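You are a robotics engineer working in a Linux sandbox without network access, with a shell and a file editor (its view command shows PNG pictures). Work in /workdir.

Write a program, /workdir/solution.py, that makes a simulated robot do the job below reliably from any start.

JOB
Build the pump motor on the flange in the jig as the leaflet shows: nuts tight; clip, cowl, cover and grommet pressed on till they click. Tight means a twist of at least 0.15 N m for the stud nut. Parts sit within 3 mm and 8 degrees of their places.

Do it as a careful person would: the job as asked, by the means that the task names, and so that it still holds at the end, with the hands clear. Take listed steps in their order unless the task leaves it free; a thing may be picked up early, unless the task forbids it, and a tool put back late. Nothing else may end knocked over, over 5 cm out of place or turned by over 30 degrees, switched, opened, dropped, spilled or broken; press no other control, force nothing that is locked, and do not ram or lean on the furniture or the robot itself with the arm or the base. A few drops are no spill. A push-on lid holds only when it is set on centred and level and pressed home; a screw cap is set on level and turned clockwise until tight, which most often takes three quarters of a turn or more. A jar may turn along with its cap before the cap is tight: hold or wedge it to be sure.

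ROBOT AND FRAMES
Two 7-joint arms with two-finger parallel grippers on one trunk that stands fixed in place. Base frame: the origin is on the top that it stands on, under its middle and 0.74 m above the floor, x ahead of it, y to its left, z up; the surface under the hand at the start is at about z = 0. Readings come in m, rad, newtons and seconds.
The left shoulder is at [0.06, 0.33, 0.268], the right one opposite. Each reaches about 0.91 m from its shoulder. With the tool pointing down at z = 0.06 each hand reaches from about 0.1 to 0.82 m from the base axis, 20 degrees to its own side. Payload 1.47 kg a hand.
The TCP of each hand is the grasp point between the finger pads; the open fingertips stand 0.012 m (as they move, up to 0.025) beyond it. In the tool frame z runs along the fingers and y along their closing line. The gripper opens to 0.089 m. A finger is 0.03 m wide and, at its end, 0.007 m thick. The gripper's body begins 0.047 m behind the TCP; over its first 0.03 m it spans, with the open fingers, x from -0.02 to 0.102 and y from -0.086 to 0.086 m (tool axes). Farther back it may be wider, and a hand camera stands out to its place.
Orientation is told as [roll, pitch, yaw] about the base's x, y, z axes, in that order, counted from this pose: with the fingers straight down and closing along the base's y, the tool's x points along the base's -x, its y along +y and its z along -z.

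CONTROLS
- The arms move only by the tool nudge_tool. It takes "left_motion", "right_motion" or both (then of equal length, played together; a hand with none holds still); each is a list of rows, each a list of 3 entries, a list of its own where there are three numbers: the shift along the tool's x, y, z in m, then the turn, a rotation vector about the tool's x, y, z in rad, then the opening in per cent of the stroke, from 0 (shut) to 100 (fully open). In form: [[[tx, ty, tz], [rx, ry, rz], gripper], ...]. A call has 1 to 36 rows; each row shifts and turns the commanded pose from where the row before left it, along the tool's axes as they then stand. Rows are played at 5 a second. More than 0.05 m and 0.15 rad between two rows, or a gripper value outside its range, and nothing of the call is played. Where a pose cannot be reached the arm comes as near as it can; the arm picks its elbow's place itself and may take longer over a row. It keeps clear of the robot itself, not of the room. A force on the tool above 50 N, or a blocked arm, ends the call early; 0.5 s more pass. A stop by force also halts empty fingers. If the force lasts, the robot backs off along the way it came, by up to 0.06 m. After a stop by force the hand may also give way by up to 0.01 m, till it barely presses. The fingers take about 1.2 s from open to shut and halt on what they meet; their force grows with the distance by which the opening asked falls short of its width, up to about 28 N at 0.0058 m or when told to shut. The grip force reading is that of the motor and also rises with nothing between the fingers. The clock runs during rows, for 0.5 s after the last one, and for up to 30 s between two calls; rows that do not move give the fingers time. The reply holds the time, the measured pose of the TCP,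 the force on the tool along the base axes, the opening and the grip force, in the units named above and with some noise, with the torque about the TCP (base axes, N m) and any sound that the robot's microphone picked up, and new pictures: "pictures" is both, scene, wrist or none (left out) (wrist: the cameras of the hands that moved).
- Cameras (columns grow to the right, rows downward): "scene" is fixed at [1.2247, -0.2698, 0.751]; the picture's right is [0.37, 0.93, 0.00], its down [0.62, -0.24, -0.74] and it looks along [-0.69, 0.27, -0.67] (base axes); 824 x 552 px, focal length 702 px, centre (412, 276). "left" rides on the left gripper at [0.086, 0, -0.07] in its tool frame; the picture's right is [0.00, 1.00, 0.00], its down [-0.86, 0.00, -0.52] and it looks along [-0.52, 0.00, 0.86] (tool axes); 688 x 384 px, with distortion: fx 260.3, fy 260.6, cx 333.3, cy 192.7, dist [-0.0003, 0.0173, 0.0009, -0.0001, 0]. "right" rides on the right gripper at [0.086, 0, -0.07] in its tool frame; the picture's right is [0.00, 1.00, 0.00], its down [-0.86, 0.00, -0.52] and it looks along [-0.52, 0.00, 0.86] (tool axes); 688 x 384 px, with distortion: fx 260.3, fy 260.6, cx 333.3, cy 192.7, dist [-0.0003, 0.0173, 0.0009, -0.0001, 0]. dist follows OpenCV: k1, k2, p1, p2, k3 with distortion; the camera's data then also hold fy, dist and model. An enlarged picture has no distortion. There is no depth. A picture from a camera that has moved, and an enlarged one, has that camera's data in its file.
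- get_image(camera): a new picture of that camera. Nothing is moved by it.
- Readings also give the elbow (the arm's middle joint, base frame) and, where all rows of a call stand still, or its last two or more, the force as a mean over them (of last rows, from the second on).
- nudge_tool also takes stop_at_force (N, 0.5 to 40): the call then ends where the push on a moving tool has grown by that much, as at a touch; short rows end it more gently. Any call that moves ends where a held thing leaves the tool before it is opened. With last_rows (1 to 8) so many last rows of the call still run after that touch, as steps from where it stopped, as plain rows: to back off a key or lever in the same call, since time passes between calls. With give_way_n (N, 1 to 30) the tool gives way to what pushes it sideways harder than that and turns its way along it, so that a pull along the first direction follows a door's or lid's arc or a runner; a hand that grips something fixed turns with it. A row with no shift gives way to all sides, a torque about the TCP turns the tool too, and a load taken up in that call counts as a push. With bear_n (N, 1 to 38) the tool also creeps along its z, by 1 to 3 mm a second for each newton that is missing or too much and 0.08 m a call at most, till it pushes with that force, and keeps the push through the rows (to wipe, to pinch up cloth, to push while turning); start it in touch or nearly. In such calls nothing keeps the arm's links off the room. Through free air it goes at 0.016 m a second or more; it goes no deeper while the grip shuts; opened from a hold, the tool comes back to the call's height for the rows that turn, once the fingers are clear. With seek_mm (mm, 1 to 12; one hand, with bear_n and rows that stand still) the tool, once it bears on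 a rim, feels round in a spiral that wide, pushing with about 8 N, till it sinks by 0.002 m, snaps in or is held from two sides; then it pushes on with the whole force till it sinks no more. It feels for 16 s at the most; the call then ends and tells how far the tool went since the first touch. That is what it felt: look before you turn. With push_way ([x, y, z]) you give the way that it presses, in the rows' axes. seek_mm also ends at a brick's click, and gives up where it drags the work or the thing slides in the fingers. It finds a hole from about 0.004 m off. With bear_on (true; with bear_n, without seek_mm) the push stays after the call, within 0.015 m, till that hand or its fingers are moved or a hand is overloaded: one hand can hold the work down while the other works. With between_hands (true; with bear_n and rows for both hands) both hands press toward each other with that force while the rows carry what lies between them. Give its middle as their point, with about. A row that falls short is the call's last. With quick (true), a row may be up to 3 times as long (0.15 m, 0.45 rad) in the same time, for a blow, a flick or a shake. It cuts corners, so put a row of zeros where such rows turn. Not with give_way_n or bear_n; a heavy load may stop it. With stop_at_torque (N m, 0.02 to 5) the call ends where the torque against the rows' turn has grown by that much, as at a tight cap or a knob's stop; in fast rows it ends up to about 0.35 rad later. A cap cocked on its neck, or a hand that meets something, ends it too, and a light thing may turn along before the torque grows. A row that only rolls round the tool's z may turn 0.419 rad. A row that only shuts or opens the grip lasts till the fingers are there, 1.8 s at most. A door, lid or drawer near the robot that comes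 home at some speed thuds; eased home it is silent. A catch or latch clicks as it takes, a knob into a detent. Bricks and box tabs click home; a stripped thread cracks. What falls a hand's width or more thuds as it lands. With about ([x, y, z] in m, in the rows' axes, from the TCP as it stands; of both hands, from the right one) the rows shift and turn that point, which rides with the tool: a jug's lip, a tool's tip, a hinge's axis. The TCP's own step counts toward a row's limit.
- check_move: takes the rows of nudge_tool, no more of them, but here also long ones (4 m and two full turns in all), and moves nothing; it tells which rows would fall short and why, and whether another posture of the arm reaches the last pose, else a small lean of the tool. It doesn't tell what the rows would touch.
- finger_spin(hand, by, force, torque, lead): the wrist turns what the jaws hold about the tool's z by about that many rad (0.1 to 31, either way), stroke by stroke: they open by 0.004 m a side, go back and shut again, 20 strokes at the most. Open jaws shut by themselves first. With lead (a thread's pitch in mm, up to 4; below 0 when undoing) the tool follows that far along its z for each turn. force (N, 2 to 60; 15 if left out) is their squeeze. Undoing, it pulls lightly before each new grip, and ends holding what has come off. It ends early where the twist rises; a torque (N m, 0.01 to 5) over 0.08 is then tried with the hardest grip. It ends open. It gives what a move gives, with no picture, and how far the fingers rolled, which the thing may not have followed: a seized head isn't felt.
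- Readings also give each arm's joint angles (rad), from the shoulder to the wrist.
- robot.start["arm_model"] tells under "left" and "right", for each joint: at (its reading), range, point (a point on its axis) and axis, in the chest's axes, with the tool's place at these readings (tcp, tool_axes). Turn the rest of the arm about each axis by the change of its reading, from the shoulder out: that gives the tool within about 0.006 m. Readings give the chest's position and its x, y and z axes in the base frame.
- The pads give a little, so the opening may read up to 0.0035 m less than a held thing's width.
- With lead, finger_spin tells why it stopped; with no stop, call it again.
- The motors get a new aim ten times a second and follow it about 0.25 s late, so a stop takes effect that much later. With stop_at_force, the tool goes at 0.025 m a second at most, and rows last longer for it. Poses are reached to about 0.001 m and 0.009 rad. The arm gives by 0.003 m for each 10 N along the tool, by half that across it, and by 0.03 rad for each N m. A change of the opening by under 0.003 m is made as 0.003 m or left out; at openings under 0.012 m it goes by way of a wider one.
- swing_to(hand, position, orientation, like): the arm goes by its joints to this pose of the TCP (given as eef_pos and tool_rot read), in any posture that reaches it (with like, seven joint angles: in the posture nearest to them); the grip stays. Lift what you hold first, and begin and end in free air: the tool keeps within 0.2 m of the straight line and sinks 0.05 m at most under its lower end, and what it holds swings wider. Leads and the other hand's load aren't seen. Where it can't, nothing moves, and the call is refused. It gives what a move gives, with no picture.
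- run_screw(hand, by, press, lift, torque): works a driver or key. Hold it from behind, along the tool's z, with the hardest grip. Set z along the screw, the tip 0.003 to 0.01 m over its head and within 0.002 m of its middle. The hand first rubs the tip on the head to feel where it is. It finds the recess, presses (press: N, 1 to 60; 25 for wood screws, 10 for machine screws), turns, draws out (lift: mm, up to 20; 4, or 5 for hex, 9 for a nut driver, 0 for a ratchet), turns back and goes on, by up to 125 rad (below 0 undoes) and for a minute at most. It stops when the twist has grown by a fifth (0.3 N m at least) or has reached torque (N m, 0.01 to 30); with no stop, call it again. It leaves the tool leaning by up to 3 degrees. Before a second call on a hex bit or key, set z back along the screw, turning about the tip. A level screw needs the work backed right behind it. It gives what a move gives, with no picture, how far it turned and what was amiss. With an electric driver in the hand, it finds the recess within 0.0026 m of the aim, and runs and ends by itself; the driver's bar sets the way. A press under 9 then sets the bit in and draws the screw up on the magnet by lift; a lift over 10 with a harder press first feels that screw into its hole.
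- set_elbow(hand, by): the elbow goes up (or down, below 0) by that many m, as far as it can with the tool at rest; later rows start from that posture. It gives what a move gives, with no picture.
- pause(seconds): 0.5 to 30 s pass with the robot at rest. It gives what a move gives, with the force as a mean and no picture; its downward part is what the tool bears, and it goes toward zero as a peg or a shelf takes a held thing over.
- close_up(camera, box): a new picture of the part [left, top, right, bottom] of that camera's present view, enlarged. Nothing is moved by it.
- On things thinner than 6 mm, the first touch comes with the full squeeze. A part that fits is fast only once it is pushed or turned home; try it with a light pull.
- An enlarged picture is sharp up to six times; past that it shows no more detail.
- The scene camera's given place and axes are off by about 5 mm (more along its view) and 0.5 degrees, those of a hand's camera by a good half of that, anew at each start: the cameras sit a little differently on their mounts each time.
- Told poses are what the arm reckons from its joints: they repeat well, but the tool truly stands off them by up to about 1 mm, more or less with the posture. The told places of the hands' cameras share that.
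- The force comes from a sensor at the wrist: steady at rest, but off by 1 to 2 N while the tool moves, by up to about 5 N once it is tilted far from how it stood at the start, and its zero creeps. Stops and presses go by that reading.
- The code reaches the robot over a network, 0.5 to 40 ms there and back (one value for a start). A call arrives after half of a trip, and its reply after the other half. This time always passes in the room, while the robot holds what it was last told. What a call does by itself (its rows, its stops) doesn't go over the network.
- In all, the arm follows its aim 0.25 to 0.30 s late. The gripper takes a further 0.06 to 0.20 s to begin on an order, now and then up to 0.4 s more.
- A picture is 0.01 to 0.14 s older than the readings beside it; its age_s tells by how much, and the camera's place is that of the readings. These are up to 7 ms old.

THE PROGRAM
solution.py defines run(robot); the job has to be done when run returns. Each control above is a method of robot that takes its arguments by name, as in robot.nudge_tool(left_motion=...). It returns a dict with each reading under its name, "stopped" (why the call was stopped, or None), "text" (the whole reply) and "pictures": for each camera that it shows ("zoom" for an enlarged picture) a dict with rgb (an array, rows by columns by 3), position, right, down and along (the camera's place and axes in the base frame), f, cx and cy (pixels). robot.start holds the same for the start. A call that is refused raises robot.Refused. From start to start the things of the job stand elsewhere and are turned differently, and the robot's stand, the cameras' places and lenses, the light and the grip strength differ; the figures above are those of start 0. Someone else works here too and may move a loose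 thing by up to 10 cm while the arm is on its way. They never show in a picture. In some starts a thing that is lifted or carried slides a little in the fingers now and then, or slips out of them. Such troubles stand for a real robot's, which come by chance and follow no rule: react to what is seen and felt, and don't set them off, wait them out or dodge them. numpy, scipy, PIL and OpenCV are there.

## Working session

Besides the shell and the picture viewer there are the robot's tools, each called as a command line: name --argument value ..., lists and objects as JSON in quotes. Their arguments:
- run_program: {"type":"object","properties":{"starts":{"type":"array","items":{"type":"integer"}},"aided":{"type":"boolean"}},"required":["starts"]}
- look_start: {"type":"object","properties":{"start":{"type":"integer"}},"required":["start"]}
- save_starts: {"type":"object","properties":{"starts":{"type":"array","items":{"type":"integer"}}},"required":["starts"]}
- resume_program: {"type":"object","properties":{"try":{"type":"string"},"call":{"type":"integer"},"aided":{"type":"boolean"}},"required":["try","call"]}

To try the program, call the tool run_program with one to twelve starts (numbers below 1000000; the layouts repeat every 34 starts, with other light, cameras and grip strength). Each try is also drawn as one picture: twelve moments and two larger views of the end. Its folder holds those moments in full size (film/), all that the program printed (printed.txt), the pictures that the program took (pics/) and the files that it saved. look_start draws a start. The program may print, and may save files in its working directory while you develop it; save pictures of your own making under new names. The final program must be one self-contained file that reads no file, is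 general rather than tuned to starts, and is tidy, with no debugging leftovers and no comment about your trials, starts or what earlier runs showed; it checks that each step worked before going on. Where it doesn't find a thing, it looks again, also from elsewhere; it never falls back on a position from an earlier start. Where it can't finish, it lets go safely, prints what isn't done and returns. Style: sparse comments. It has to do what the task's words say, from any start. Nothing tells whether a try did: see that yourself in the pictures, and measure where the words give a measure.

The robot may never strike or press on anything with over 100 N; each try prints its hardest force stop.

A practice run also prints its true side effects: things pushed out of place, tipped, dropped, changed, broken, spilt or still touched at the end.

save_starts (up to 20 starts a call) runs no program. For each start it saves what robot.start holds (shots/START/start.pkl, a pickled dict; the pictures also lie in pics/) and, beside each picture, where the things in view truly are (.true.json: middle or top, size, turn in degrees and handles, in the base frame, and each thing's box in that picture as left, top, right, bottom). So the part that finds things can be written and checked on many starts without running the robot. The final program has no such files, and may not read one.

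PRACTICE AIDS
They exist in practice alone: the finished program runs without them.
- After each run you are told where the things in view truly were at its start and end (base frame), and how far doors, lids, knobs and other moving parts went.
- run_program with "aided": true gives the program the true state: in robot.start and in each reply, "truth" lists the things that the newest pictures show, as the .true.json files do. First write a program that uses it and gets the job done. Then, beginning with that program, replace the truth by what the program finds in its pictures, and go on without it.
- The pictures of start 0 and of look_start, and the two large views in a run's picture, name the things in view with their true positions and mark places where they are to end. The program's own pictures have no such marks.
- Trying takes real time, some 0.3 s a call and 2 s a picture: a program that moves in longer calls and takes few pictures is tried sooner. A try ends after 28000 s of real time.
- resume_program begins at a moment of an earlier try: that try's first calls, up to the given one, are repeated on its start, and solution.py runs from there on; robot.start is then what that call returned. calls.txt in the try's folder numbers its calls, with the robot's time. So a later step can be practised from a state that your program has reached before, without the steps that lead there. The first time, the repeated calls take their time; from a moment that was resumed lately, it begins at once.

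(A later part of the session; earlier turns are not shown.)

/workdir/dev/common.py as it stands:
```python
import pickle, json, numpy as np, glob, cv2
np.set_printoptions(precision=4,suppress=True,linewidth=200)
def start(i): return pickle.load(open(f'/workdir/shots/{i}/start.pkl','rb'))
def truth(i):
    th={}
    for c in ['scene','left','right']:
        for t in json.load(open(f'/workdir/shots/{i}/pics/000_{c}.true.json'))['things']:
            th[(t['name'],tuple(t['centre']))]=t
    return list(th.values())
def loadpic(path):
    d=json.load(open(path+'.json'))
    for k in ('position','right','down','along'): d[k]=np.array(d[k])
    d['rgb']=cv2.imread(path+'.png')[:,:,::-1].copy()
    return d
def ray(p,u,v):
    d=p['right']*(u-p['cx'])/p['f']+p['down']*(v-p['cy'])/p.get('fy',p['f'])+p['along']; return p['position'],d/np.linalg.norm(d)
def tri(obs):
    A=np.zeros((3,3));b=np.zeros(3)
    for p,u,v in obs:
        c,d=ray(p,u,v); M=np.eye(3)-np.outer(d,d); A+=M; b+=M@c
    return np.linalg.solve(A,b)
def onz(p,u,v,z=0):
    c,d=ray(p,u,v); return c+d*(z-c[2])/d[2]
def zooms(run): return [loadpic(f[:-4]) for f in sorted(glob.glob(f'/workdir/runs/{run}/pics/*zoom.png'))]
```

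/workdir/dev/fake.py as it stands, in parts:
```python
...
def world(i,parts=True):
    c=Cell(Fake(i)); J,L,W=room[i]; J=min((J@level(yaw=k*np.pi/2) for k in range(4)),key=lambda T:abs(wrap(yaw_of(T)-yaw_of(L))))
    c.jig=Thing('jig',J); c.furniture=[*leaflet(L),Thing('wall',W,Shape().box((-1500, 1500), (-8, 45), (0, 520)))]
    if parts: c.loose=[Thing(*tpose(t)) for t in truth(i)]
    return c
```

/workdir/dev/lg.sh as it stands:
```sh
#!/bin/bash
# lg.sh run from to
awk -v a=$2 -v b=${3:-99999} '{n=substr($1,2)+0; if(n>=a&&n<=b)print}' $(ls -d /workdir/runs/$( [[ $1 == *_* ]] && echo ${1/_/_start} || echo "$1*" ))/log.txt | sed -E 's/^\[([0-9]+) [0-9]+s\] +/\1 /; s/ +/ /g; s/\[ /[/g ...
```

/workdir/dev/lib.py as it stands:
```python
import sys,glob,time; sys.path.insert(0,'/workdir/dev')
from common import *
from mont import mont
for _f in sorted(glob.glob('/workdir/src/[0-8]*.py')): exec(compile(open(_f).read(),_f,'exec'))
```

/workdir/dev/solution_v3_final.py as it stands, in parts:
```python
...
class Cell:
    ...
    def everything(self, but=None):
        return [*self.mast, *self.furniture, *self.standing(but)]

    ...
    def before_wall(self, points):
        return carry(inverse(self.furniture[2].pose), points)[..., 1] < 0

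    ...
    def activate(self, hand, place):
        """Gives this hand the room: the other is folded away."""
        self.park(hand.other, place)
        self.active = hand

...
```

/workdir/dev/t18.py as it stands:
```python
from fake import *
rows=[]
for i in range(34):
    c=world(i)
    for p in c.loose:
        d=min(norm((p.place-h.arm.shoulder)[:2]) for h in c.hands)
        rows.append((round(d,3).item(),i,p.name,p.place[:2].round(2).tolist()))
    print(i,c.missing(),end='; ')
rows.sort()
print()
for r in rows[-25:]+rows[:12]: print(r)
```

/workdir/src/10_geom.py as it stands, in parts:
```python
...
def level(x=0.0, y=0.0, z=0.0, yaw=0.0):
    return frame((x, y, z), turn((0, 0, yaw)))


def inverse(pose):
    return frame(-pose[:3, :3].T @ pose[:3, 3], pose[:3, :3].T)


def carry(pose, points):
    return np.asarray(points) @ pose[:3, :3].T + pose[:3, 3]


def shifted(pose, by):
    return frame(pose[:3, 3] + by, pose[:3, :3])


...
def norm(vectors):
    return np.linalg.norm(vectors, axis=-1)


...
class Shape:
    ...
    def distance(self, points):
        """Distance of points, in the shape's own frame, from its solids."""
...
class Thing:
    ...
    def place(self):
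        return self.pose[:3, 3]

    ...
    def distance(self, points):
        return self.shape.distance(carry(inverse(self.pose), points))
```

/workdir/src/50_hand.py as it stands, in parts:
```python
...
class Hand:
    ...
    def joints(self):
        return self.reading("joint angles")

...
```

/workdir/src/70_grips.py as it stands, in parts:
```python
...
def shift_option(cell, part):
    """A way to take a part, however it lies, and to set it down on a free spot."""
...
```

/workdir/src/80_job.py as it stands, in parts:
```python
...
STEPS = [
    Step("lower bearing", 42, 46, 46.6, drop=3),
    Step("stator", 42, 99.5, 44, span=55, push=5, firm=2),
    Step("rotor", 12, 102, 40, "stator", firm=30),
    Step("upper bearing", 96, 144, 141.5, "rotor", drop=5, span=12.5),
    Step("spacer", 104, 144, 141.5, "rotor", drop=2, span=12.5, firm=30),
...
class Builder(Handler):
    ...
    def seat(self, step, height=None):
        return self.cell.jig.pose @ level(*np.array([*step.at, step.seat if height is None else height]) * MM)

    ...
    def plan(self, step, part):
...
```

```bash
cd /workdir/dev; grep -n "NM" col.py | head -3; sed -i "s/^NM *= *{/NM={'cable grommet':'grommet',/" col.py; python3 t18.py | tail -37; python3 - <<'E'
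from common import *
print([(t['name'],t['centre']) for t in truth(30)])
E
```

```text
3:NM={'motor bearing':'bearing','motor stator':'stator','motor rotor':'rotor','bearing spacer':'spacer','rear shield':'shield','dust seal':'seal','motor fan':'fan','motor capacitor':'capacitor','connector block':'connector','stud nut':'nut','fan clip':'clip','motor cowl':'cowl','box cover':'cover'}
5:    n=NM[t['name']]; T=level(*t['centre'][:2],0,np.radians(t['yaw']))
0 ['stand', 'socket', 'grommet']; 1 ['stand', 'socket', 'grommet']; 2 ['stand', 'socket', 'grommet']; 3 ['stand', 'socket', 'grommet']; 4 ['stand', 'socket', 'grommet']; 5 ['stand', 'socket', 'grommet']; 6 ['stand', 'socket', 'grommet']; 7 ['stand', 'socket', 'grommet']; 8 ['stand', 'socket', 'grommet']; 9 ['stand', 'socket', 'grommet']; 10 ['stand', 'socket', 'grommet']; 11 ['stand', 'socket', 'grommet']; 12 ['stand', 'socket', 'grommet']; 13 ['stand', 'socket', 'grommet']; 14 ['stand', 'socket', 'grommet']; 15 ['stand', 'socket', 'grommet']; 16 ['stand', 'socket', 'grommet']; 17 ['stand', 'socket', 'grommet']; 18 ['stand', 'socket', 'grommet']; 19 ['stand', 'socket', 'grommet']; 20 ['stand', 'socket', 'grommet']; 21 ['stand', 'socket', 'grommet']; 22 ['stand', 'socket', 'grommet']; 23 ['stand', 'socket', 'grommet']; 24 ['stand', 'socket', 'grommet']; 25 ['stand', 'socket', 'grommet']; 26 ['stand', 'socket', 'grommet']; 27 ['stand', 'socket', 'grommet']; 28 ['stand', 'socket', 'grommet']; 29 ['stand', 'socket', 'grommet']; [('motor bearing', [0.41, -0.352, 0.004]), ('motor stator', [0.451, 0.021, 0.03]), ('motor rotor', [0.236, 0.058, 0.066]), ('motor bearing', [0.128, 0.097, 0.004]), ('bearing spacer', [0.281, -0.153, 0.004]), ('rear shield', [0.489, -0.236, 0.01]), ('dust seal', [0.307, 0.124, 0.004]), ('motor fan',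 [0.6, -0.356, 0.006]), ('connector block', [0.108, 0.043, 0.018]), ('stud nut', [0.127, -0.069, 0.007]), ('stud nut', [0.344, -0.382, 0.007]), ('fan clip', [0.622, -0.091, 0.006]), ('motor cowl', [0.246, -0.311, 0.023]), ('box cover', [0.159, -0.124, 0.013]), ('cable grommet', [0.403, -0.169, 0.008]), ('motor flange', [0.354, -0.071, 0.079])]Traceback (most recent call last):
  File "/workdir/dev/t18.py", line 4, in <module>
    c=world(i)
  File "/workdir/dev/fake.py", line 20, in world
    if parts: c.loose=[Thing(*tpose(t)) for t in truth(i)]
                              ~~~~~^^^
  File "/workdir/dev/t3.py", line 4, in tpose
    n=NM[t['name']]; T=level(*t['centre'][:2],0,np.radians(t['yaw']))
      ~~^^^^^^^^^^^
KeyError: 'motor flange'
```

run_program --starts '[31]'

```text
start 31: the program ran to its end; ended at 1359 s after 805 calls; force stops 0; side effects: none; picture: runs/049_start31/film.png
truly, at the start (base frame, m): motor bearing middle [0.592, 0.062, 0.004], turned 59.0 degrees; motor stator middle [0.227, 0.067, 0.03], turned -3.0 degrees; motor rotor middle [0.291, 0.181, 0.066], turned -130.0 degrees; motor bearing middle [0.662, 0.03, 0.004], turned -153.0 degrees; bearing spacer middle [0.273, 0.242, 0.004], turned 31.0 degrees; rear shield middle [0.917, 0.188, 0.01], turned -175.0 degrees; dust seal middle [0.433, -0.175, 0.004], turned -72.0 degrees; motor fan middle [0.728, 0.121, 0.006], turned 117.0 degrees; motor capacitor middle [0.307, -0.093, 0.019], turned 17.0 degrees; connector block middle [0.067, 0.215, 0.018], turned -11.0 degrees; stud nut middle [0.588, 0.129, 0.007], turned 62.0 degrees; stud nut middle [0.393, -0.007, 0.007], turned -6.0 degrees; stud nut middle [0.572, -0.117, 0.007], turned 140.0 degrees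; fan clip middle [0.425, -0.095, 0.006], turned 0.0 degrees; motor cowl middle [0.65, -0.083, 0.023], turned -14.0 degrees; box cover middle [0.742, 0.034, 0.013], turned -160.0 degrees
truly, at the end (base frame, m): motor bearing middle [0.501, 0.05, 0.046], turned 103.0 degrees; motor stator middle [0.501, 0.031, 0.072], turned 0.0 degrees; motor rotor middle [0.501, 0.05, 0.078], turned 155.0 degrees; motor bearing middle [0.501, 0.05, 0.1], turned -123.0 degrees; bearing spacer middle [0.501, 0.05, 0.108], turned 0.0 degrees; rear shield middle [0.501, 0.062, 0.106], turned 0.0 degrees; dust seal middle [0.5, 0.05, 0.12], turned -71.0 degrees; motor fan middle [0.501, 0.05, 0.13], turned 57.0 degrees; motor capacitor middle [0.492, -0.005, 0.082], turned -2.0 degrees; stud nut middle [0.547, 0.05, 0.115], turned 64.0 degrees; stud nut middle [0.455, 0.05, 0.115], turned -76.0 degrees; stud nut middle [0.501, 0.096, 0.115], turned -175.0 degrees; fan clip middle [0.501, 0.05, 0.143], turned -1.0 degrees; motor cowl middle [0.501, 0.05, 0.131], turned 46.0 degrees; box cover middle [0.501, -0.004, 0.099], turned 180.0 degrees; cable grommet middle [0.501, -0.004, 0.114], turned 176.0 degrees
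[75 61s] survey []
[113 95s]   pressed bearing 44.77 -> 42.07 of 42 force 34.7 []
[143 135s]   pressed stator 42.21 -> 42.11 of 42 force 2.5 []
[175 170s]   pressed rotor 12.61 -> 12.51 of 12 force 9.0 []
[208 210s]   pressed bearing 96.38 -> 96.18 of 96 force 9.9 []
[242 253s]   pressed spacer 103.99 -> 103.79 of 104 force 9.1 []
[244 266s] shift shield left tilt 44.69 54.4 12.8
[258 283s] set down shield [228.65  27.31  38.49] lean 0.0 
[304 352s]   pressed shield 102.07 -> 96.87 of 96 force 35.6 []
[504 1412s]   felt seal 122.68
Setback at the seal: the seal is not home.
[512 1435s] examine seal [499.12  50.2  130.13] score 0.59 [499.45  49.74 126.18] lean 1.18 bottom 121.98
[523 1467s]   pressed seal 122.58 -> 116.78 of 116 force 23.3 []
[557 1518s]   pressed fan 124.49 -> 124.29 of 124 force 8.6 []
[591 1561s]   pressed clip 138.93 -> 137.33 of 136.7 force 22.5 ['snap']
[629 1628s]   pressed cowl 109.75 -> 107.95 of 108 force 30.3 ['snap']
[670 1726s]   pressed connector 61.43 -> 61.43 of 62.2 force 8.3 []
[706 1776s]   pressed capacitor 63.41 -> 63.31 of 63.3 force 7.4 []
[747 1913s]   pressed cover 87.84 -> 86.14 of 86 force 22.9 ['snap']
[749 1922s] shift grommet right tilt 44.69 18 6.5
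[764 1937s] set down grommet [ 521.07 -147.46   32.47] lean 0.0 
[802 1984s]   pressed grommet 107.59 -> 106.29 of 106 force 24.8 ['snap']
The pump motor is built.
[805 1991s] END 1358.9
```

View /workdir/runs/049_start31/film.png

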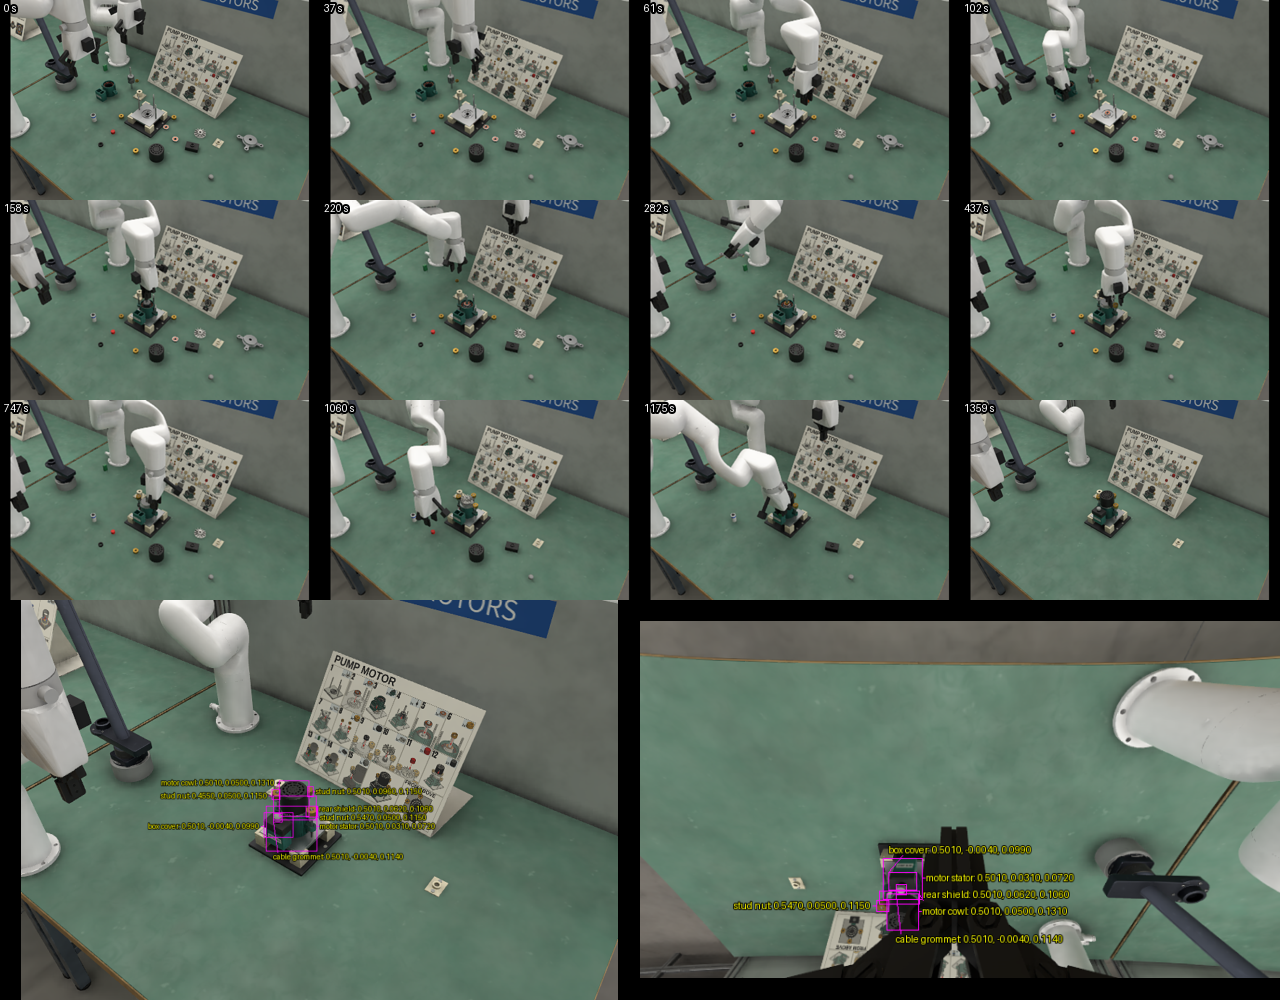

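```bash
cd /workdir; W=200 dev/lg.sh 049_31 243 268; cd dev; sed -i "s/for t in truth(i)\]/for t in truth(i) if t['name'] in __import__('col').NM]/" fake.py; python3 t18.py | tail -37
```

```text
243 r t 250.6 p [499.7 49.3 137.5] err [-0.2 -0.2 0.7] a [-0.1 0. -0.4] F [-0.1 0. 0.7] w 12.8/0N T [-0.05 -0.03 -0.01]
243 STATE 5 call 243 t 250.6
244 r t 251.9 p [499.4 49.1 186.2] err [-0.5 -0.4 -0.22] a [-0.2 0. -0.4] F [0. 0.2 0.] w 12.8/0N T [-0.03 -0.01 -0.01]
244 shift shield left tilt 44.69 54.4 12.8
245 r t 264.4 p [397.1 -380.4 369.9] err [0.82 0.41 -0.1] a [-0. -0.2 0.] F [0.1 0.4 0.1] w 12.8/0N T [-0.05 0.02 0.]
246 l t 266.7 p [914. 198.7 88.7] err [0.52 -0.58 0.5] a [0.1 0.1 0.1] F [1.1 0.4 -0.7] w 12.5/0N T [-0.02 0.06 -0.06]
247 l t 269.0 p [913. 198.6 88.1] err [-0.48 -0.68 -0.1] a [-0. 0.1 0.2] F [1.4 0.4 -0.8] w 66.7/0N T [-0.03 0.08 -0.06]
248 confirm shield 0.72 [915.98 200.32 -0.11] moved [-1.54 0.69 -0.21] 0.2
249 l t 270.2 p [913.7 199.7 55.] err [1.74 -0.24 4.92] a [-0. -0.4 -0.1] F [1.7 0.4 0.8] w 66.7/0N T [-0.06 0.19 -0.05]
250 confirm shield 0.65 [915.86 200.28 -0.07] moved [-0.12 -0.04 0.04] -0.0
251 l t 271.5 p [910.7 202. 45.4] err [-1.14 2.09 -4.73] a [-0. 0. -0.] F [1.3 0.8 -0.8] w 66.7/0N T [-0.06 0.06 -0.07]
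252 l t 272.4 p [911.8 198.9 37.4] err [-0.04 -1.01 -0.05] a [-0. 0.1 -0.] F [1.5 0.5 -0.9] w 66.7/0N T [-0.03 0.08 -0.05]
253 l t 274.2 p [911.7 198.5 38.3] err [-0.14 -1.41 0.85] a [0.3 0.3 -0.1] F [-1.1 1.1 1.7] w 53.9/27N T [-0.06 0.09 -0.07]
254 held shield 0.72 0 [-0.14 1.35 -0.17] [-0.34 0. 0.35]
255 l t 275.8 p [911.4 198.3 48.9] err [-0.44 -1.61 -0.55] a [0.3 0.2 -0.] F [1.3 0.4 -1.8] w 53.9/27N T [-0.03 0.08 -0.04]
256 l t 276.5 p [911.6 198. 57.] err [-0.24 -1.91 -0.45] a [0.3 0.2 -0.] F [1.4 0.5 -2.1] w 53.9/27N T [-0.03 0.06 -0.05]
257 held shield 0.73 0 [0.1 -0.15 0.27] [0.07 0.05 0.01]
257 slide 0.96 swing 0.46
258 l t 277.9 p [912.1 198.4 102.7] err [0.26 -1.51 -0.28] a [0. 0.6 -0.1] F [1.6 0.8 -2.1] w 53.9/27N T [-0.07 0.07 -0.08]
258 set down shield [228.65 27.31 38.49] lean 0.0 
259 l t 282.2 p [228.2 27.2 284.4] err [-0.45 -0.11 -0.08] a [-0. 0.2 0.] F [1.2 0.4 -2.4] w 53.9/28N T [-0.12 0.25 -0.03]
260 l t 283.4 p [228.8 26.8 103.9] err [0.15 -0.51 -0.59] a [-0. 0.1 0.] F [1.3 0.2 -2.1] w 53.9/28N T [-0.08 0.23 -0.04]
261 l t 284.6 p [228.5 27.6 60.] err [-0.15 0.29 -0.49] a [-0. 0.1 0.] F [1.2 0.4 -2.4] w 53.9/28N T [-0.11 0.24 -0.03]
262 l t 286.7 p [228.1 27.8 39.2] err [-0.55 0.49 0.71] a [-0. 0.1 0.1] F [1.2 0.3 -2.1] w 53.9/27N T [-0.1 0.22 -0.02]
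263 l t 288.0 p [228.1 27.9 39.2] err [-0.55 0.59 0.71] a [-0. 0.1 0.] F [1.1 0.4 -1.] w 58.3/0N T [-0.1 0.22 -0.01]
264 l t 289.2 p [228. 27.9 39.2] err [-0.65 0.59 0.71] a [-0. 0.1 0.] F [1.1 0.4 -1.1] w 66.4/0N T [-0.11 0.22 -0.01]
265 l t 290.1 p [228.1 27.9 51.3] err [-0.55 0.59 0.85] a [-0. 0.1 0.1] F [1.3 0.5 -1.3] w 66.4/0N T [-0.12 0.26 -0.02]
266 l t 291.2 p [227.8 27.7 85.9] err [-0.85 0.39 0.33] a [0. -0. 0.] F [1.2 0.2 -1.6] w 66.4/0N T [-0.12 0.28 -0.04]
266 take shield left tilt 0.0 54.4 14.56 0.05
267 l t 295.4 p [224.5 26. 195.] err [0.09 0.51 -0.32] a [-0.1 0.1 -0.1] F [0.9 -0.1 -1.2] w 66.4/0N T [0.02 0.13 0.]
268 l t 296.5 p [224.3 25.8 85.4] err [-0.11 0.31 0.08] a [0.1 0.2 -0.1] F [0.6 0. -0.6] w 66.4/0N T [0. 0.09 0.]
(0.756, 19, 'cowl', [0.74, 0.01])
(0.758, 5, 'stator', [0.82, -0.28])
(0.769, 23, 'nut', [0.76, -0.02])
(0.777, 13, 'spacer', [0.82, -0.15])
(0.778, 23, 'cover', [0.82, 0.19])
(0.779, 0, 'cover', [0.83, 0.23])
(0.782, 28, 'shield', [0.84, 0.26])
(0.789, 7, 'cowl', [0.85, 0.27])
(0.793, 5, 'capacitor', [0.8, 0.05])
(0.795, 13, 'rotor', [0.81, -0.06])
(0.799, 6, 'clip', [0.86, 0.26])
(0.819, 23, 'shield', [0.84, -0.07])
(0.819, 24, 'fan', [0.83, 0.04])
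(0.82, 21, 'stator', [0.84, -0.09])
(0.826, 13, 'connector', [0.88, -0.27])
(0.833, 7, 'cover', [0.85, -0.07])
(0.834, 12, 'stator', [0.84, 0.03])
(0.837, 16, 'bearing', [0.84, -0.04])
(0.84, 1, 'stator', [0.84, 0.03])
(0.851, 18, 'fan', [0.88, 0.08])
(0.859, 0, 'cowl', [0.86, 0.03])
(0.862, 6, 'cowl', [0.87, -0.03])
(0.863, 9, 'fan', [0.89, 0.1])
(0.866, 16, 'capacitor', [0.92, -0.2])
(0.866, 31, 'shield', [0.92, 0.2])
(0.101, 12, 'clip', [0.03, -0.23])
(0.113, 8, 'cover', [0.17, -0.3])
(0.115, 31, 'connector', [0.07, 0.22])
(0.123, 3, 'cowl', [0.04, -0.21])
(0.124, 17, 'nut', [0.18, -0.32])
(0.129, 22, 'cover', [0.05, -0.2])
(0.139, 13, 'cowl', [0.2, -0.3])
(0.143, 11, 'bearing', [0.2, -0.28])
(0.143, 28, 'connector', [0.18, 0.26])
(0.144, 0, 'seal', [0.11, 0.2])
(0.162, 27, 'spacer', [0.08, -0.17])
(0.164, 15, 'bearing', [0.18, -0.22])
```

```bash
cd /workdir/dev; cat > t19.py <<'E'
from fake import *
rng=np.random.default_rng(int(sys.argv[1])); n=bad=0; t0=time.time()
for i in map(int,sys.argv[2:]):
    c=world(i); b=Builder(c)
    for h in c.hands: h.calibrated=True
    c.activate(c.hands[0],c.jig.place); c.activate(c.hands[1],c.jig.place)
    for st in STEPS:
        if st.label.startswith('tight'): continue
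        ps=sorted([p for p in c.loose if p.name==st.name],key=lambda p:norm(p.place-c.jig.place))
        if not ps: c.built.append(Thing(st.name,b.seat(st))); continue
        p=ps[0]; T=p.pose
        for k in range(2):
            for _ in range(50):
                a=rng.random()*6.28; r=rng.uniform(.05,.1)
                p.pose=shifted(T,np.array([r*np.cos(a),r*np.sin(a),0]))@level(yaw=rng.uniform(-.5,.5))
                pts=carry(p.pose,p.shape.hull); ds=[(t.distance(pts).min(),t.name) for t in c.everything(p)]
                d=min(norm((p.place-h.arm.shoulder)[:2]) for h in c.hands)
                if min(ds)[0]>.015 and d>.085+p.shape.radius and c.before_wall(p.place): break
            t=time.time(); r=b.plan(st,p); how='plan'
            if not r: r=shift_option(c,p); how='shift'
            n+=1
            if not r or abs(r.joints[2])>.1 and d>.3:
                bad+=not r; print(i,st.name,'NO' if not r else 'elbow',p.place[:2].round(3),'d %.3f'%d,'near %.3f %s'%min(ds),'leaf',carry(inverse(c.furniture[1].pose),p.place)[:2].round(2),'%.0fs'%(time.time()-t),flush=True)
        c.loose.remove(p); p.pose=b.seat(st); c.built.append(p)
print('total',n,'bad',bad,time.time()-t0)
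E
(OMP_NUM_THREADS=1 timeout 560 python3 t19.py 1 $(seq 0 2 33) > /tmp/a.txt 2>&1 &  OMP_NUM_THREADS=1 timeout 560 python3 t19.py 2 $(seq 1 2 33) > /tmp/b.txt 2>&1; wait); cat /tmp/a.txt /tmp/b.txt
```

```text
6 clip elbow [0.935 0.312] d 0.875 near 0.138 leaflet leaf [0.37 0.02] 11s
16 capacitor NO [ 0.964 -0.115] d 0.929 near 0.357 leaflet leaf [-0.55 -0.17] 15s
16 capacitor NO [ 0.978 -0.187] d 0.929 near 0.298 wall leaf [-0.56 -0.1 ] 16s
28 shield elbow [0.91  0.227] d 0.856 near 0.192 leaflet leaf [ 0.45 -0.02] 11s
28 connector NO [0.182 0.326] d 0.122 near 0.048 leaflet leaf [-0.28  0.09] 26s
total 542 bad 3 526.8859798908234
7 cowl elbow [0.944 0.275] d 0.886 near 0.195 leaflet leaf [ 0.45 -0.02] 12s
9 fan elbow [0.927 0.152] d 0.885 near 0.208 leaflet leaf [ 0.43 -0.1 ] 11s
13 connector NO [ 0.933 -0.354] d 0.873 near 0.129 wall leaf [-0.38  0.04] 16s
13 connector NO [ 0.898 -0.369] d 0.839 near 0.115 leaflet leaf [-0.35  0.06] 16s
31 shield NO [0.994 0.251] d 0.937 near 0.179 leaflet leaf [0.45 0.02] 13s
31 shield NO [0.977 0.179] d 0.929 near 0.179 fan leaf [ 0.44 -0.05] 13s
total 544 bad 4 482.2355201244354
```

run_program --starts '[102,103,105,106,110,112,113,114,115,117,118,119]'

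```text
start 102: the program ran to its end; ended at 1677 s after 957 calls; force stops 0; side effects: none; picture: runs/050_start102/film.png
truly, at the start (base frame, m): motor bearing middle [0.359, -0.078, 0.004], turned -148.0 degrees; motor stator middle [0.253, 0.115, 0.03], turned -31.0 degrees; motor rotor middle [0.146, 0.09, 0.066], turned -96.0 degrees; motor bearing middle [0.522, 0.209, 0.004], turned -64.0 degrees; bearing spacer middle [0.336, -0.001, 0.004], turned -15.0 degrees; rear shield middle [0.694, 0.171, 0.01], turned -84.0 degrees; dust seal middle [0.11, 0.195, 0.004], turned 180.0 degrees; motor fan middle [0.379, 0.106, 0.006], turned -89.0 degrees; motor capacitor middle [0.305, 0.215, 0.019], turned -92.0 degrees; connector block middle [0.423, 0.181, 0.018], turned 176.0 degrees; stud nut middle [0.15, -0.04, 0.007], turned 141.0 degrees; stud nut middle [0.529, -0.107, 0.007], turned -50.0 degrees; stud nut middle [0.594, 0.002, 0.007], turned 165.0 degrees; fan clip middle [0.625, -0.103, 0.006], turned 134.0 degrees; motor cowl middle [0.864, 0.029, 0.023], turned -162.0 degrees; box cover middle [0.833, 0.232, 0.013], turned 105.0 degrees
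truly, at the end (base frame, m): motor bearing middle [0.5, 0.05, 0.1], turned -146.0 degrees; motor stator middle [0.5, 0.031, 0.072], turned 0.0 degrees; motor bearing middle [0.5, 0.05, 0.046], turned -123.0 degrees; bearing spacer middle [0.5, 0.05, 0.108], turned 30.0 degrees; rear shield middle [0.5, 0.062, 0.106], turned 0.0 degrees; motor fan middle [0.5, 0.05, 0.13], turned -119.0 degrees; motor capacitor middle [0.491, -0.005, 0.082], turned -137.0 degrees; connector block middle [0.512, -0.005, 0.081], turned 180.0 degrees; stud nut middle [0.5, 0.096, 0.115], turned -162.0 degrees; stud nut middle [0.454, 0.05, 0.115], turned -169.0 degrees; stud nut middle [0.546, 0.05, 0.115], turned 166.0 degrees; fan clip middle [0.5, 0.05, 0.143], turned 74.0 degrees; motor cowl middle [0.5, 0.05, 0.131], turned -176.0 degrees; box cover middle [0.5, -0.005, 0.099], turned 0.0 degrees; cable grommet middle [0.5, -0.005, 0.114], turned 83.0 degrees; pump motor leaflet middle [0.498, 0.364, 0.133], turned 0.0 degrees
[67 123s] survey []
[99 154s]   pressed bearing 44.8 -> 42.1 of 42 force 18.7 []
[129 197s]   pressed stator 42.13 -> 42.13 of 42 force 1.8 []
[161 239s]   pressed rotor 11.38 -> 11.28 of 12 force 7.5 []
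[209 300s]   pressed bearing 137.55 -> 95.75 of 96 force 21.7 []
[242 347s]   pressed spacer 103.75 -> 103.55 of 104 force 8.7 []
[274 393s]   pressed shield 96.36 -> 96.26 of 96 force 9.1 []
[462 1442s]   pressed seal 141.54 -> 116.14 of 116 force 27.9 []
[495 1494s]   pressed fan 124.4 -> 124.2 of 124 force 8.7 []
[528 1538s]   pressed clip 137.4 -> 135.9 of 136.7 force 17.4 ['snap']
[530 1546s] shift cowl left tilt 44.69 60 20
[546 1561s] set down cowl [323.92 -71.44  44.14] lean 0.0 
[582 1614s]   pressed cowl 108.7 -> 107.4 of 108 force 16.5 ['snap']
[625 1688s]   pressed connector 60.96 -> 60.86 of 62.2 force 9.4 []
[660 1733s]   pressed capacitor 63.07 -> 62.87 of 63.3 force 8.7 []
[698 1793s]   pressed cover 89.58 -> 88.88 of 86 force 43.4 []
Setback at the cover: the cover is not home.
[709 1851s] examine cover [499.86  -5.19 101.1 ] score 0.52 [499.83  -5.12  95.78] lean 174.55 bottom 82.54
[709 1851s] shift cover left tilt 50.2 51.2 12.5
[725 1891s] set down cover [321.7  -51.26  30.47] lean 77.35 
[742 1942s] examine cover [337.06 -41.64  11.45] score 0.58 [335.48 -40.58  16.1 ] lean 90.65 bottom -0.49
[742 1942s] shift cover left tilt 45.65 51.2 12.5
[756 1971s] set down cover [336.76 -57.12  30.74] lean 0.0 
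[813 2145s]   pressed cover 89.56 -> 89.06 of 86 force 43.5 []
Setback at the cover: the cover is not home.
[825 2202s] examine cover [500.2   -4.64 100.72] score 0.6 [497.01  -5.37  95.6 ] lean 178.22 bottom 82.84
[825 2202s] shift cover left tilt 46.68 51.2 12.5
[842 2242s] set down cover [323.89 -54.78  29.11] lean 77.34 
[860 2298s] examine cover [339.1  -47.76  13.68] score 0.61 [337.45 -49.02  17.45] lean 89.64 bottom 0.86
[860 2298s] shift cover left tilt 59.64 51.2 12.5
[874 2326s] set down cover [329.54 -43.13  27.83] lean 0.0 
[919 2450s]   pressed cover 86.54 -> 86.34 of 86 force 10.3 ['snap']
[953 2503s]   pressed grommet 106.39 -> 104.69 of 106 force 24.6 ['snap']
The pump motor is built.
[956 2511s] astray [ 0.39  0.25 -0.15  0.01 -0.5  -0.03  0.37] [-0.93 -1.01  0.77  2.14  0.32  0.92 -0.79]
[957 2512s] END 1676.6

start 103: the program ran to its end; ended at 1278 s after 751 calls; force stops 0; side effects: none; picture: runs/050_start103/film.png
truly, at the start (base frame, m): motor bearing middle [0.352, -0.157, 0.004], turned 134.0 degrees; motor stator middle [0.826, 0.033, 0.03], turned -100.0 degrees; motor rotor middle [0.738, -0.249, 0.066], turned -11.0 degrees; motor bearing middle [0.666, -0.106, 0.004], turned 95.0 degrees; bearing spacer middle [0.553, -0.189, 0.004], turned 33.0 degrees; rear shield middle [0.182, -0.079, 0.01], turned 95.0 degrees; dust seal middle [0.69, -0.158, 0.004], turned -40.0 degrees; motor fan middle [0.453, 0.077, 0.006], turned -44.0 degrees; motor capacitor middle [0.545, -0.051, 0.019], turned -48.0 degrees; connector block middle [0.516, 0.193, 0.018], turned -48.0 degrees; stud nut middle [0.146, 0.083, 0.007], turned -47.0 degrees; stud nut middle [0.427, -0.196, 0.007], turned -25.0 degrees; stud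 nut middle [0.477, -0.158, 0.007], turned 137.0 degrees; fan clip middle [0.564, -0.123, 0.006], turned 141.0 degrees; motor cowl middle [0.444, 0.187, 0.023], turned 105.0 degrees; box cover middle [0.303, 0.253, 0.013], turned 33.0 degrees
truly, at the end (base frame, m): motor bearing middle [0.4, -0.05, 0.046], turned 178.0 degrees; motor stator middle [0.4, -0.031, 0.072], turned 180.0 degrees; motor rotor middle [0.4, -0.05, 0.078], turned 3.0 degrees; motor bearing middle [0.4, -0.051, 0.1], turned 140.0 degrees; bearing spacer middle [0.4, -0.05, 0.108], turned 32.0 degrees; rear shield middle [0.4, -0.063, 0.106], turned 180.0 degrees; motor fan middle [0.4, -0.05, 0.13], turned -30.0 degrees; motor capacitor middle [0.409, 0.004, 0.082], turned -57.0 degrees; connector block middle [0.388, 0.005, 0.081], turned 0.0 degrees; stud nut middle [0.4, -0.096, 0.115], turned -134.0 degrees; stud nut middle [0.446, -0.051, 0.115], turned 14.0 degrees; stud nut middle [0.354, -0.05, 0.115], turned -122.0 degrees; fan clip middle [0.4, -0.05, 0.143], turned 140.0 degrees; motor cowl middle [0.4, -0.051, 0.131], turned 134.0 degrees; box cover middle [0.4, 0.004, 0.099], turned 0.0 degrees; cable grommet middle [0.4, 0.004, 0.114], turned 122.0 degrees
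[69 119s] survey []
[101 150s]   pressed bearing 44.67 -> 41.77 of 42 force 24.2 []
[104 155s] astray [-0.49 -0.    0.48  0.   -0.   -0.    0.  ] [ 0.8   0.   -0.8   1.7   0.    1.44  1.57]
[132 197s]   pressed stator 43.03 -> 42.93 of 42 force 2.4 []
[165 239s]   pressed rotor 11.71 -> 11.61 of 12 force 9.0 []
Setback at the upper bearing: the bearing is not where it was.
[183 282s] examine bearing [ 600.54 -156.64    4.8 ] score 0.66 [ 600.5  -157.86    4.16] lean 0.15 bottom 0.13
[232 342s]   pressed bearing 139.45 -> 95.95 of 96 force 28.2 []
[265 385s]   pressed spacer 103.84 -> 103.74 of 104 force 9.5 []
[297 435s]   pressed shield 96.43 -> 96.33 of 96 force 9.8 []
[481 1421s]   pressed seal 116.14 -> 116.04 of 116 force 9.9 []
[515 1470s]   pressed fan 123.92 -> 123.72 of 124 force 9.2 []
[554 1531s]   pressed clip 138.55 -> 136.85 of 136.7 force 22.0 ['snap']
[591 1591s]   pressed cowl 109.31 -> 107.81 of 108 force 17.0 ['snap']
[624 1633s]   pressed connector 61.9 -> 61.8 of 62.2 force 9.3 []
[662 1690s]   pressed capacitor 63.49 -> 63.29 of 63.3 force 9.6 []
[714 1905s]   pressed cover 87.71 -> 86.31 of 86 force 29.9 ['snap']
[747 1950s]   pressed grommet 107.58 -> 106.28 of 106 force 11.0 ['snap']
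The pump motor is built.
[751 1958s] END 1277.7

start 105: the program ran to its end; ended at 1564 s after 935 calls; force stops 1, the hardest at 50 N; side effects: none; picture: runs/050_start105/film.png
truly, at the start (base frame, m): motor bearing middle [0.449, -0.217, 0.004], turned 65.0 degrees; motor stator middle [0.535, -0.066, 0.03], turned -75.0 degrees; motor rotor middle [0.537, 0.18, 0.066], turned -38.0 degrees; motor bearing middle [0.756, -0.096, 0.004], turned -169.0 degrees; bearing spacer middle [0.571, -0.182, 0.004], turned -178.0 degrees; rear shield middle [0.246, -0.107, 0.01], turned -153.0 degrees; dust seal middle [0.476, -0.17, 0.004], turned -90.0 degrees; motor fan middle [0.33, 0.169, 0.006], turned 60.0 degrees; motor capacitor middle [0.371, -0.175, 0.019], turned 121.0 degrees; connector block middle [0.657, -0.104, 0.018], turned 41.0 degrees; stud nut middle [0.639, 0.016, 0.007], turned -153.0 degrees; stud nut middle [0.336, 0.064, 0.007], turned 94.0 degrees; stud nut middle [0.71, -0.015, 0.007], turned 112.0 degrees; fan clip middle [0.331, -0.234, 0.006], turned 57.0 degrees; motor cowl middle [0.041, -0.208, 0.023], turned -124.0 degrees; box cover middle [0.218, 0.121, 0.013], turned 173.0 degrees
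truly, at the end (base frame, m): motor bearing middle [0.4, -0.05, 0.046], turned 50.0 degrees; motor stator middle [0.4, -0.031, 0.072], turned -180.0 degrees; motor rotor middle [0.4, -0.05, 0.078], turned -113.0 degrees; motor bearing middle [0.4, -0.05, 0.1], turned -94.0 degrees; bearing spacer middle [0.4, -0.05, 0.108], turned -132.0 degrees; rear shield middle [0.4, -0.063, 0.106], turned 180.0 degrees; dust seal middle [0.4, -0.05, 0.12], turned -62.0 degrees; motor fan middle [0.4, -0.051, 0.13], turned 15.0 degrees; motor capacitor middle [0.41, 0.005, 0.082], turned 145.0 degrees; connector block middle [0.388, 0.005, 0.081], turned -180.0 degrees; stud nut middle [0.4, -0.097, 0.115], turned 109.0 degrees; stud nut middle [0.354, -0.05, 0.115], turned 47.0 degrees; stud nut middle [0.446, -0.051, 0.115], turned -16.0 degrees; fan clip middle [0.4, -0.05, 0.143], turned 102.0 degrees; motor cowl middle [0.4, -0.05, 0.131], turned -79.0 degrees; box cover middle [0.4, 0.004, 0.099], turned -180.0 degrees
[66 110s] survey []
[106 150s]   pressed bearing 45.6 -> 42.3 of 42 force 35.2 []
[136 194s]   pressed stator 42.4 -> 42.3 of 42 force 1.9 []
[172 240s]   pressed rotor 12.06 -> 12.06 of 12 force 9.6 []
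[224 303s]   pressed bearing 139.28 -> 95.48 of 96 force 34.3 []
[257 345s]   pressed spacer 104.08 -> 103.88 of 104 force 8.9 []
[289 391s]   pressed shield 96.25 -> 96.15 of 96 force 10.2 []
Setback at the second nut: the nut slipped out of the right hand.
[355 682s] examine nut [517.24 -20.89   8.38] score 0.5 [519.62 -18.43  10.79] lean 90.33 bottom -0.35
[412 1090s] shift nut right tilt 7.17 22.2 9
[426 1101s] set down nut [548.7  -49.76  32.67] lean 77.32 
[441 1127s] examine nut [536.88 -50.51   9.52] score 0.53 [540.67 -51.48  11.25] lean 90.15 bottom 0.13
[441 1128s] shift nut right tilt 0.15 22.2 9
[454 1144s] set down nut [540.79 -50.28  30.68] lean 77.35 
[469 1170s] examine nut [535.05 -49.8    5.36] score 0.53 [540.62 -49.12  11.57] lean 90.08 bottom 0.46
[469 1171s] shift nut right tilt 14.92 22.2 9
[482 1186s] set down nut [551.9  -50.22  32.79] lean 77.34 
[498 1213s] examine nut [528.21 -48.59   5.76] score 0.57 [541.03 -48.89  11.64] lean 90.61 bottom 0.46
[498 1215s] shift nut right tilt 14.39 22.2 9
[511 1232s] set down nut [552.27 -50.15  32.4 ] lean 77.34 
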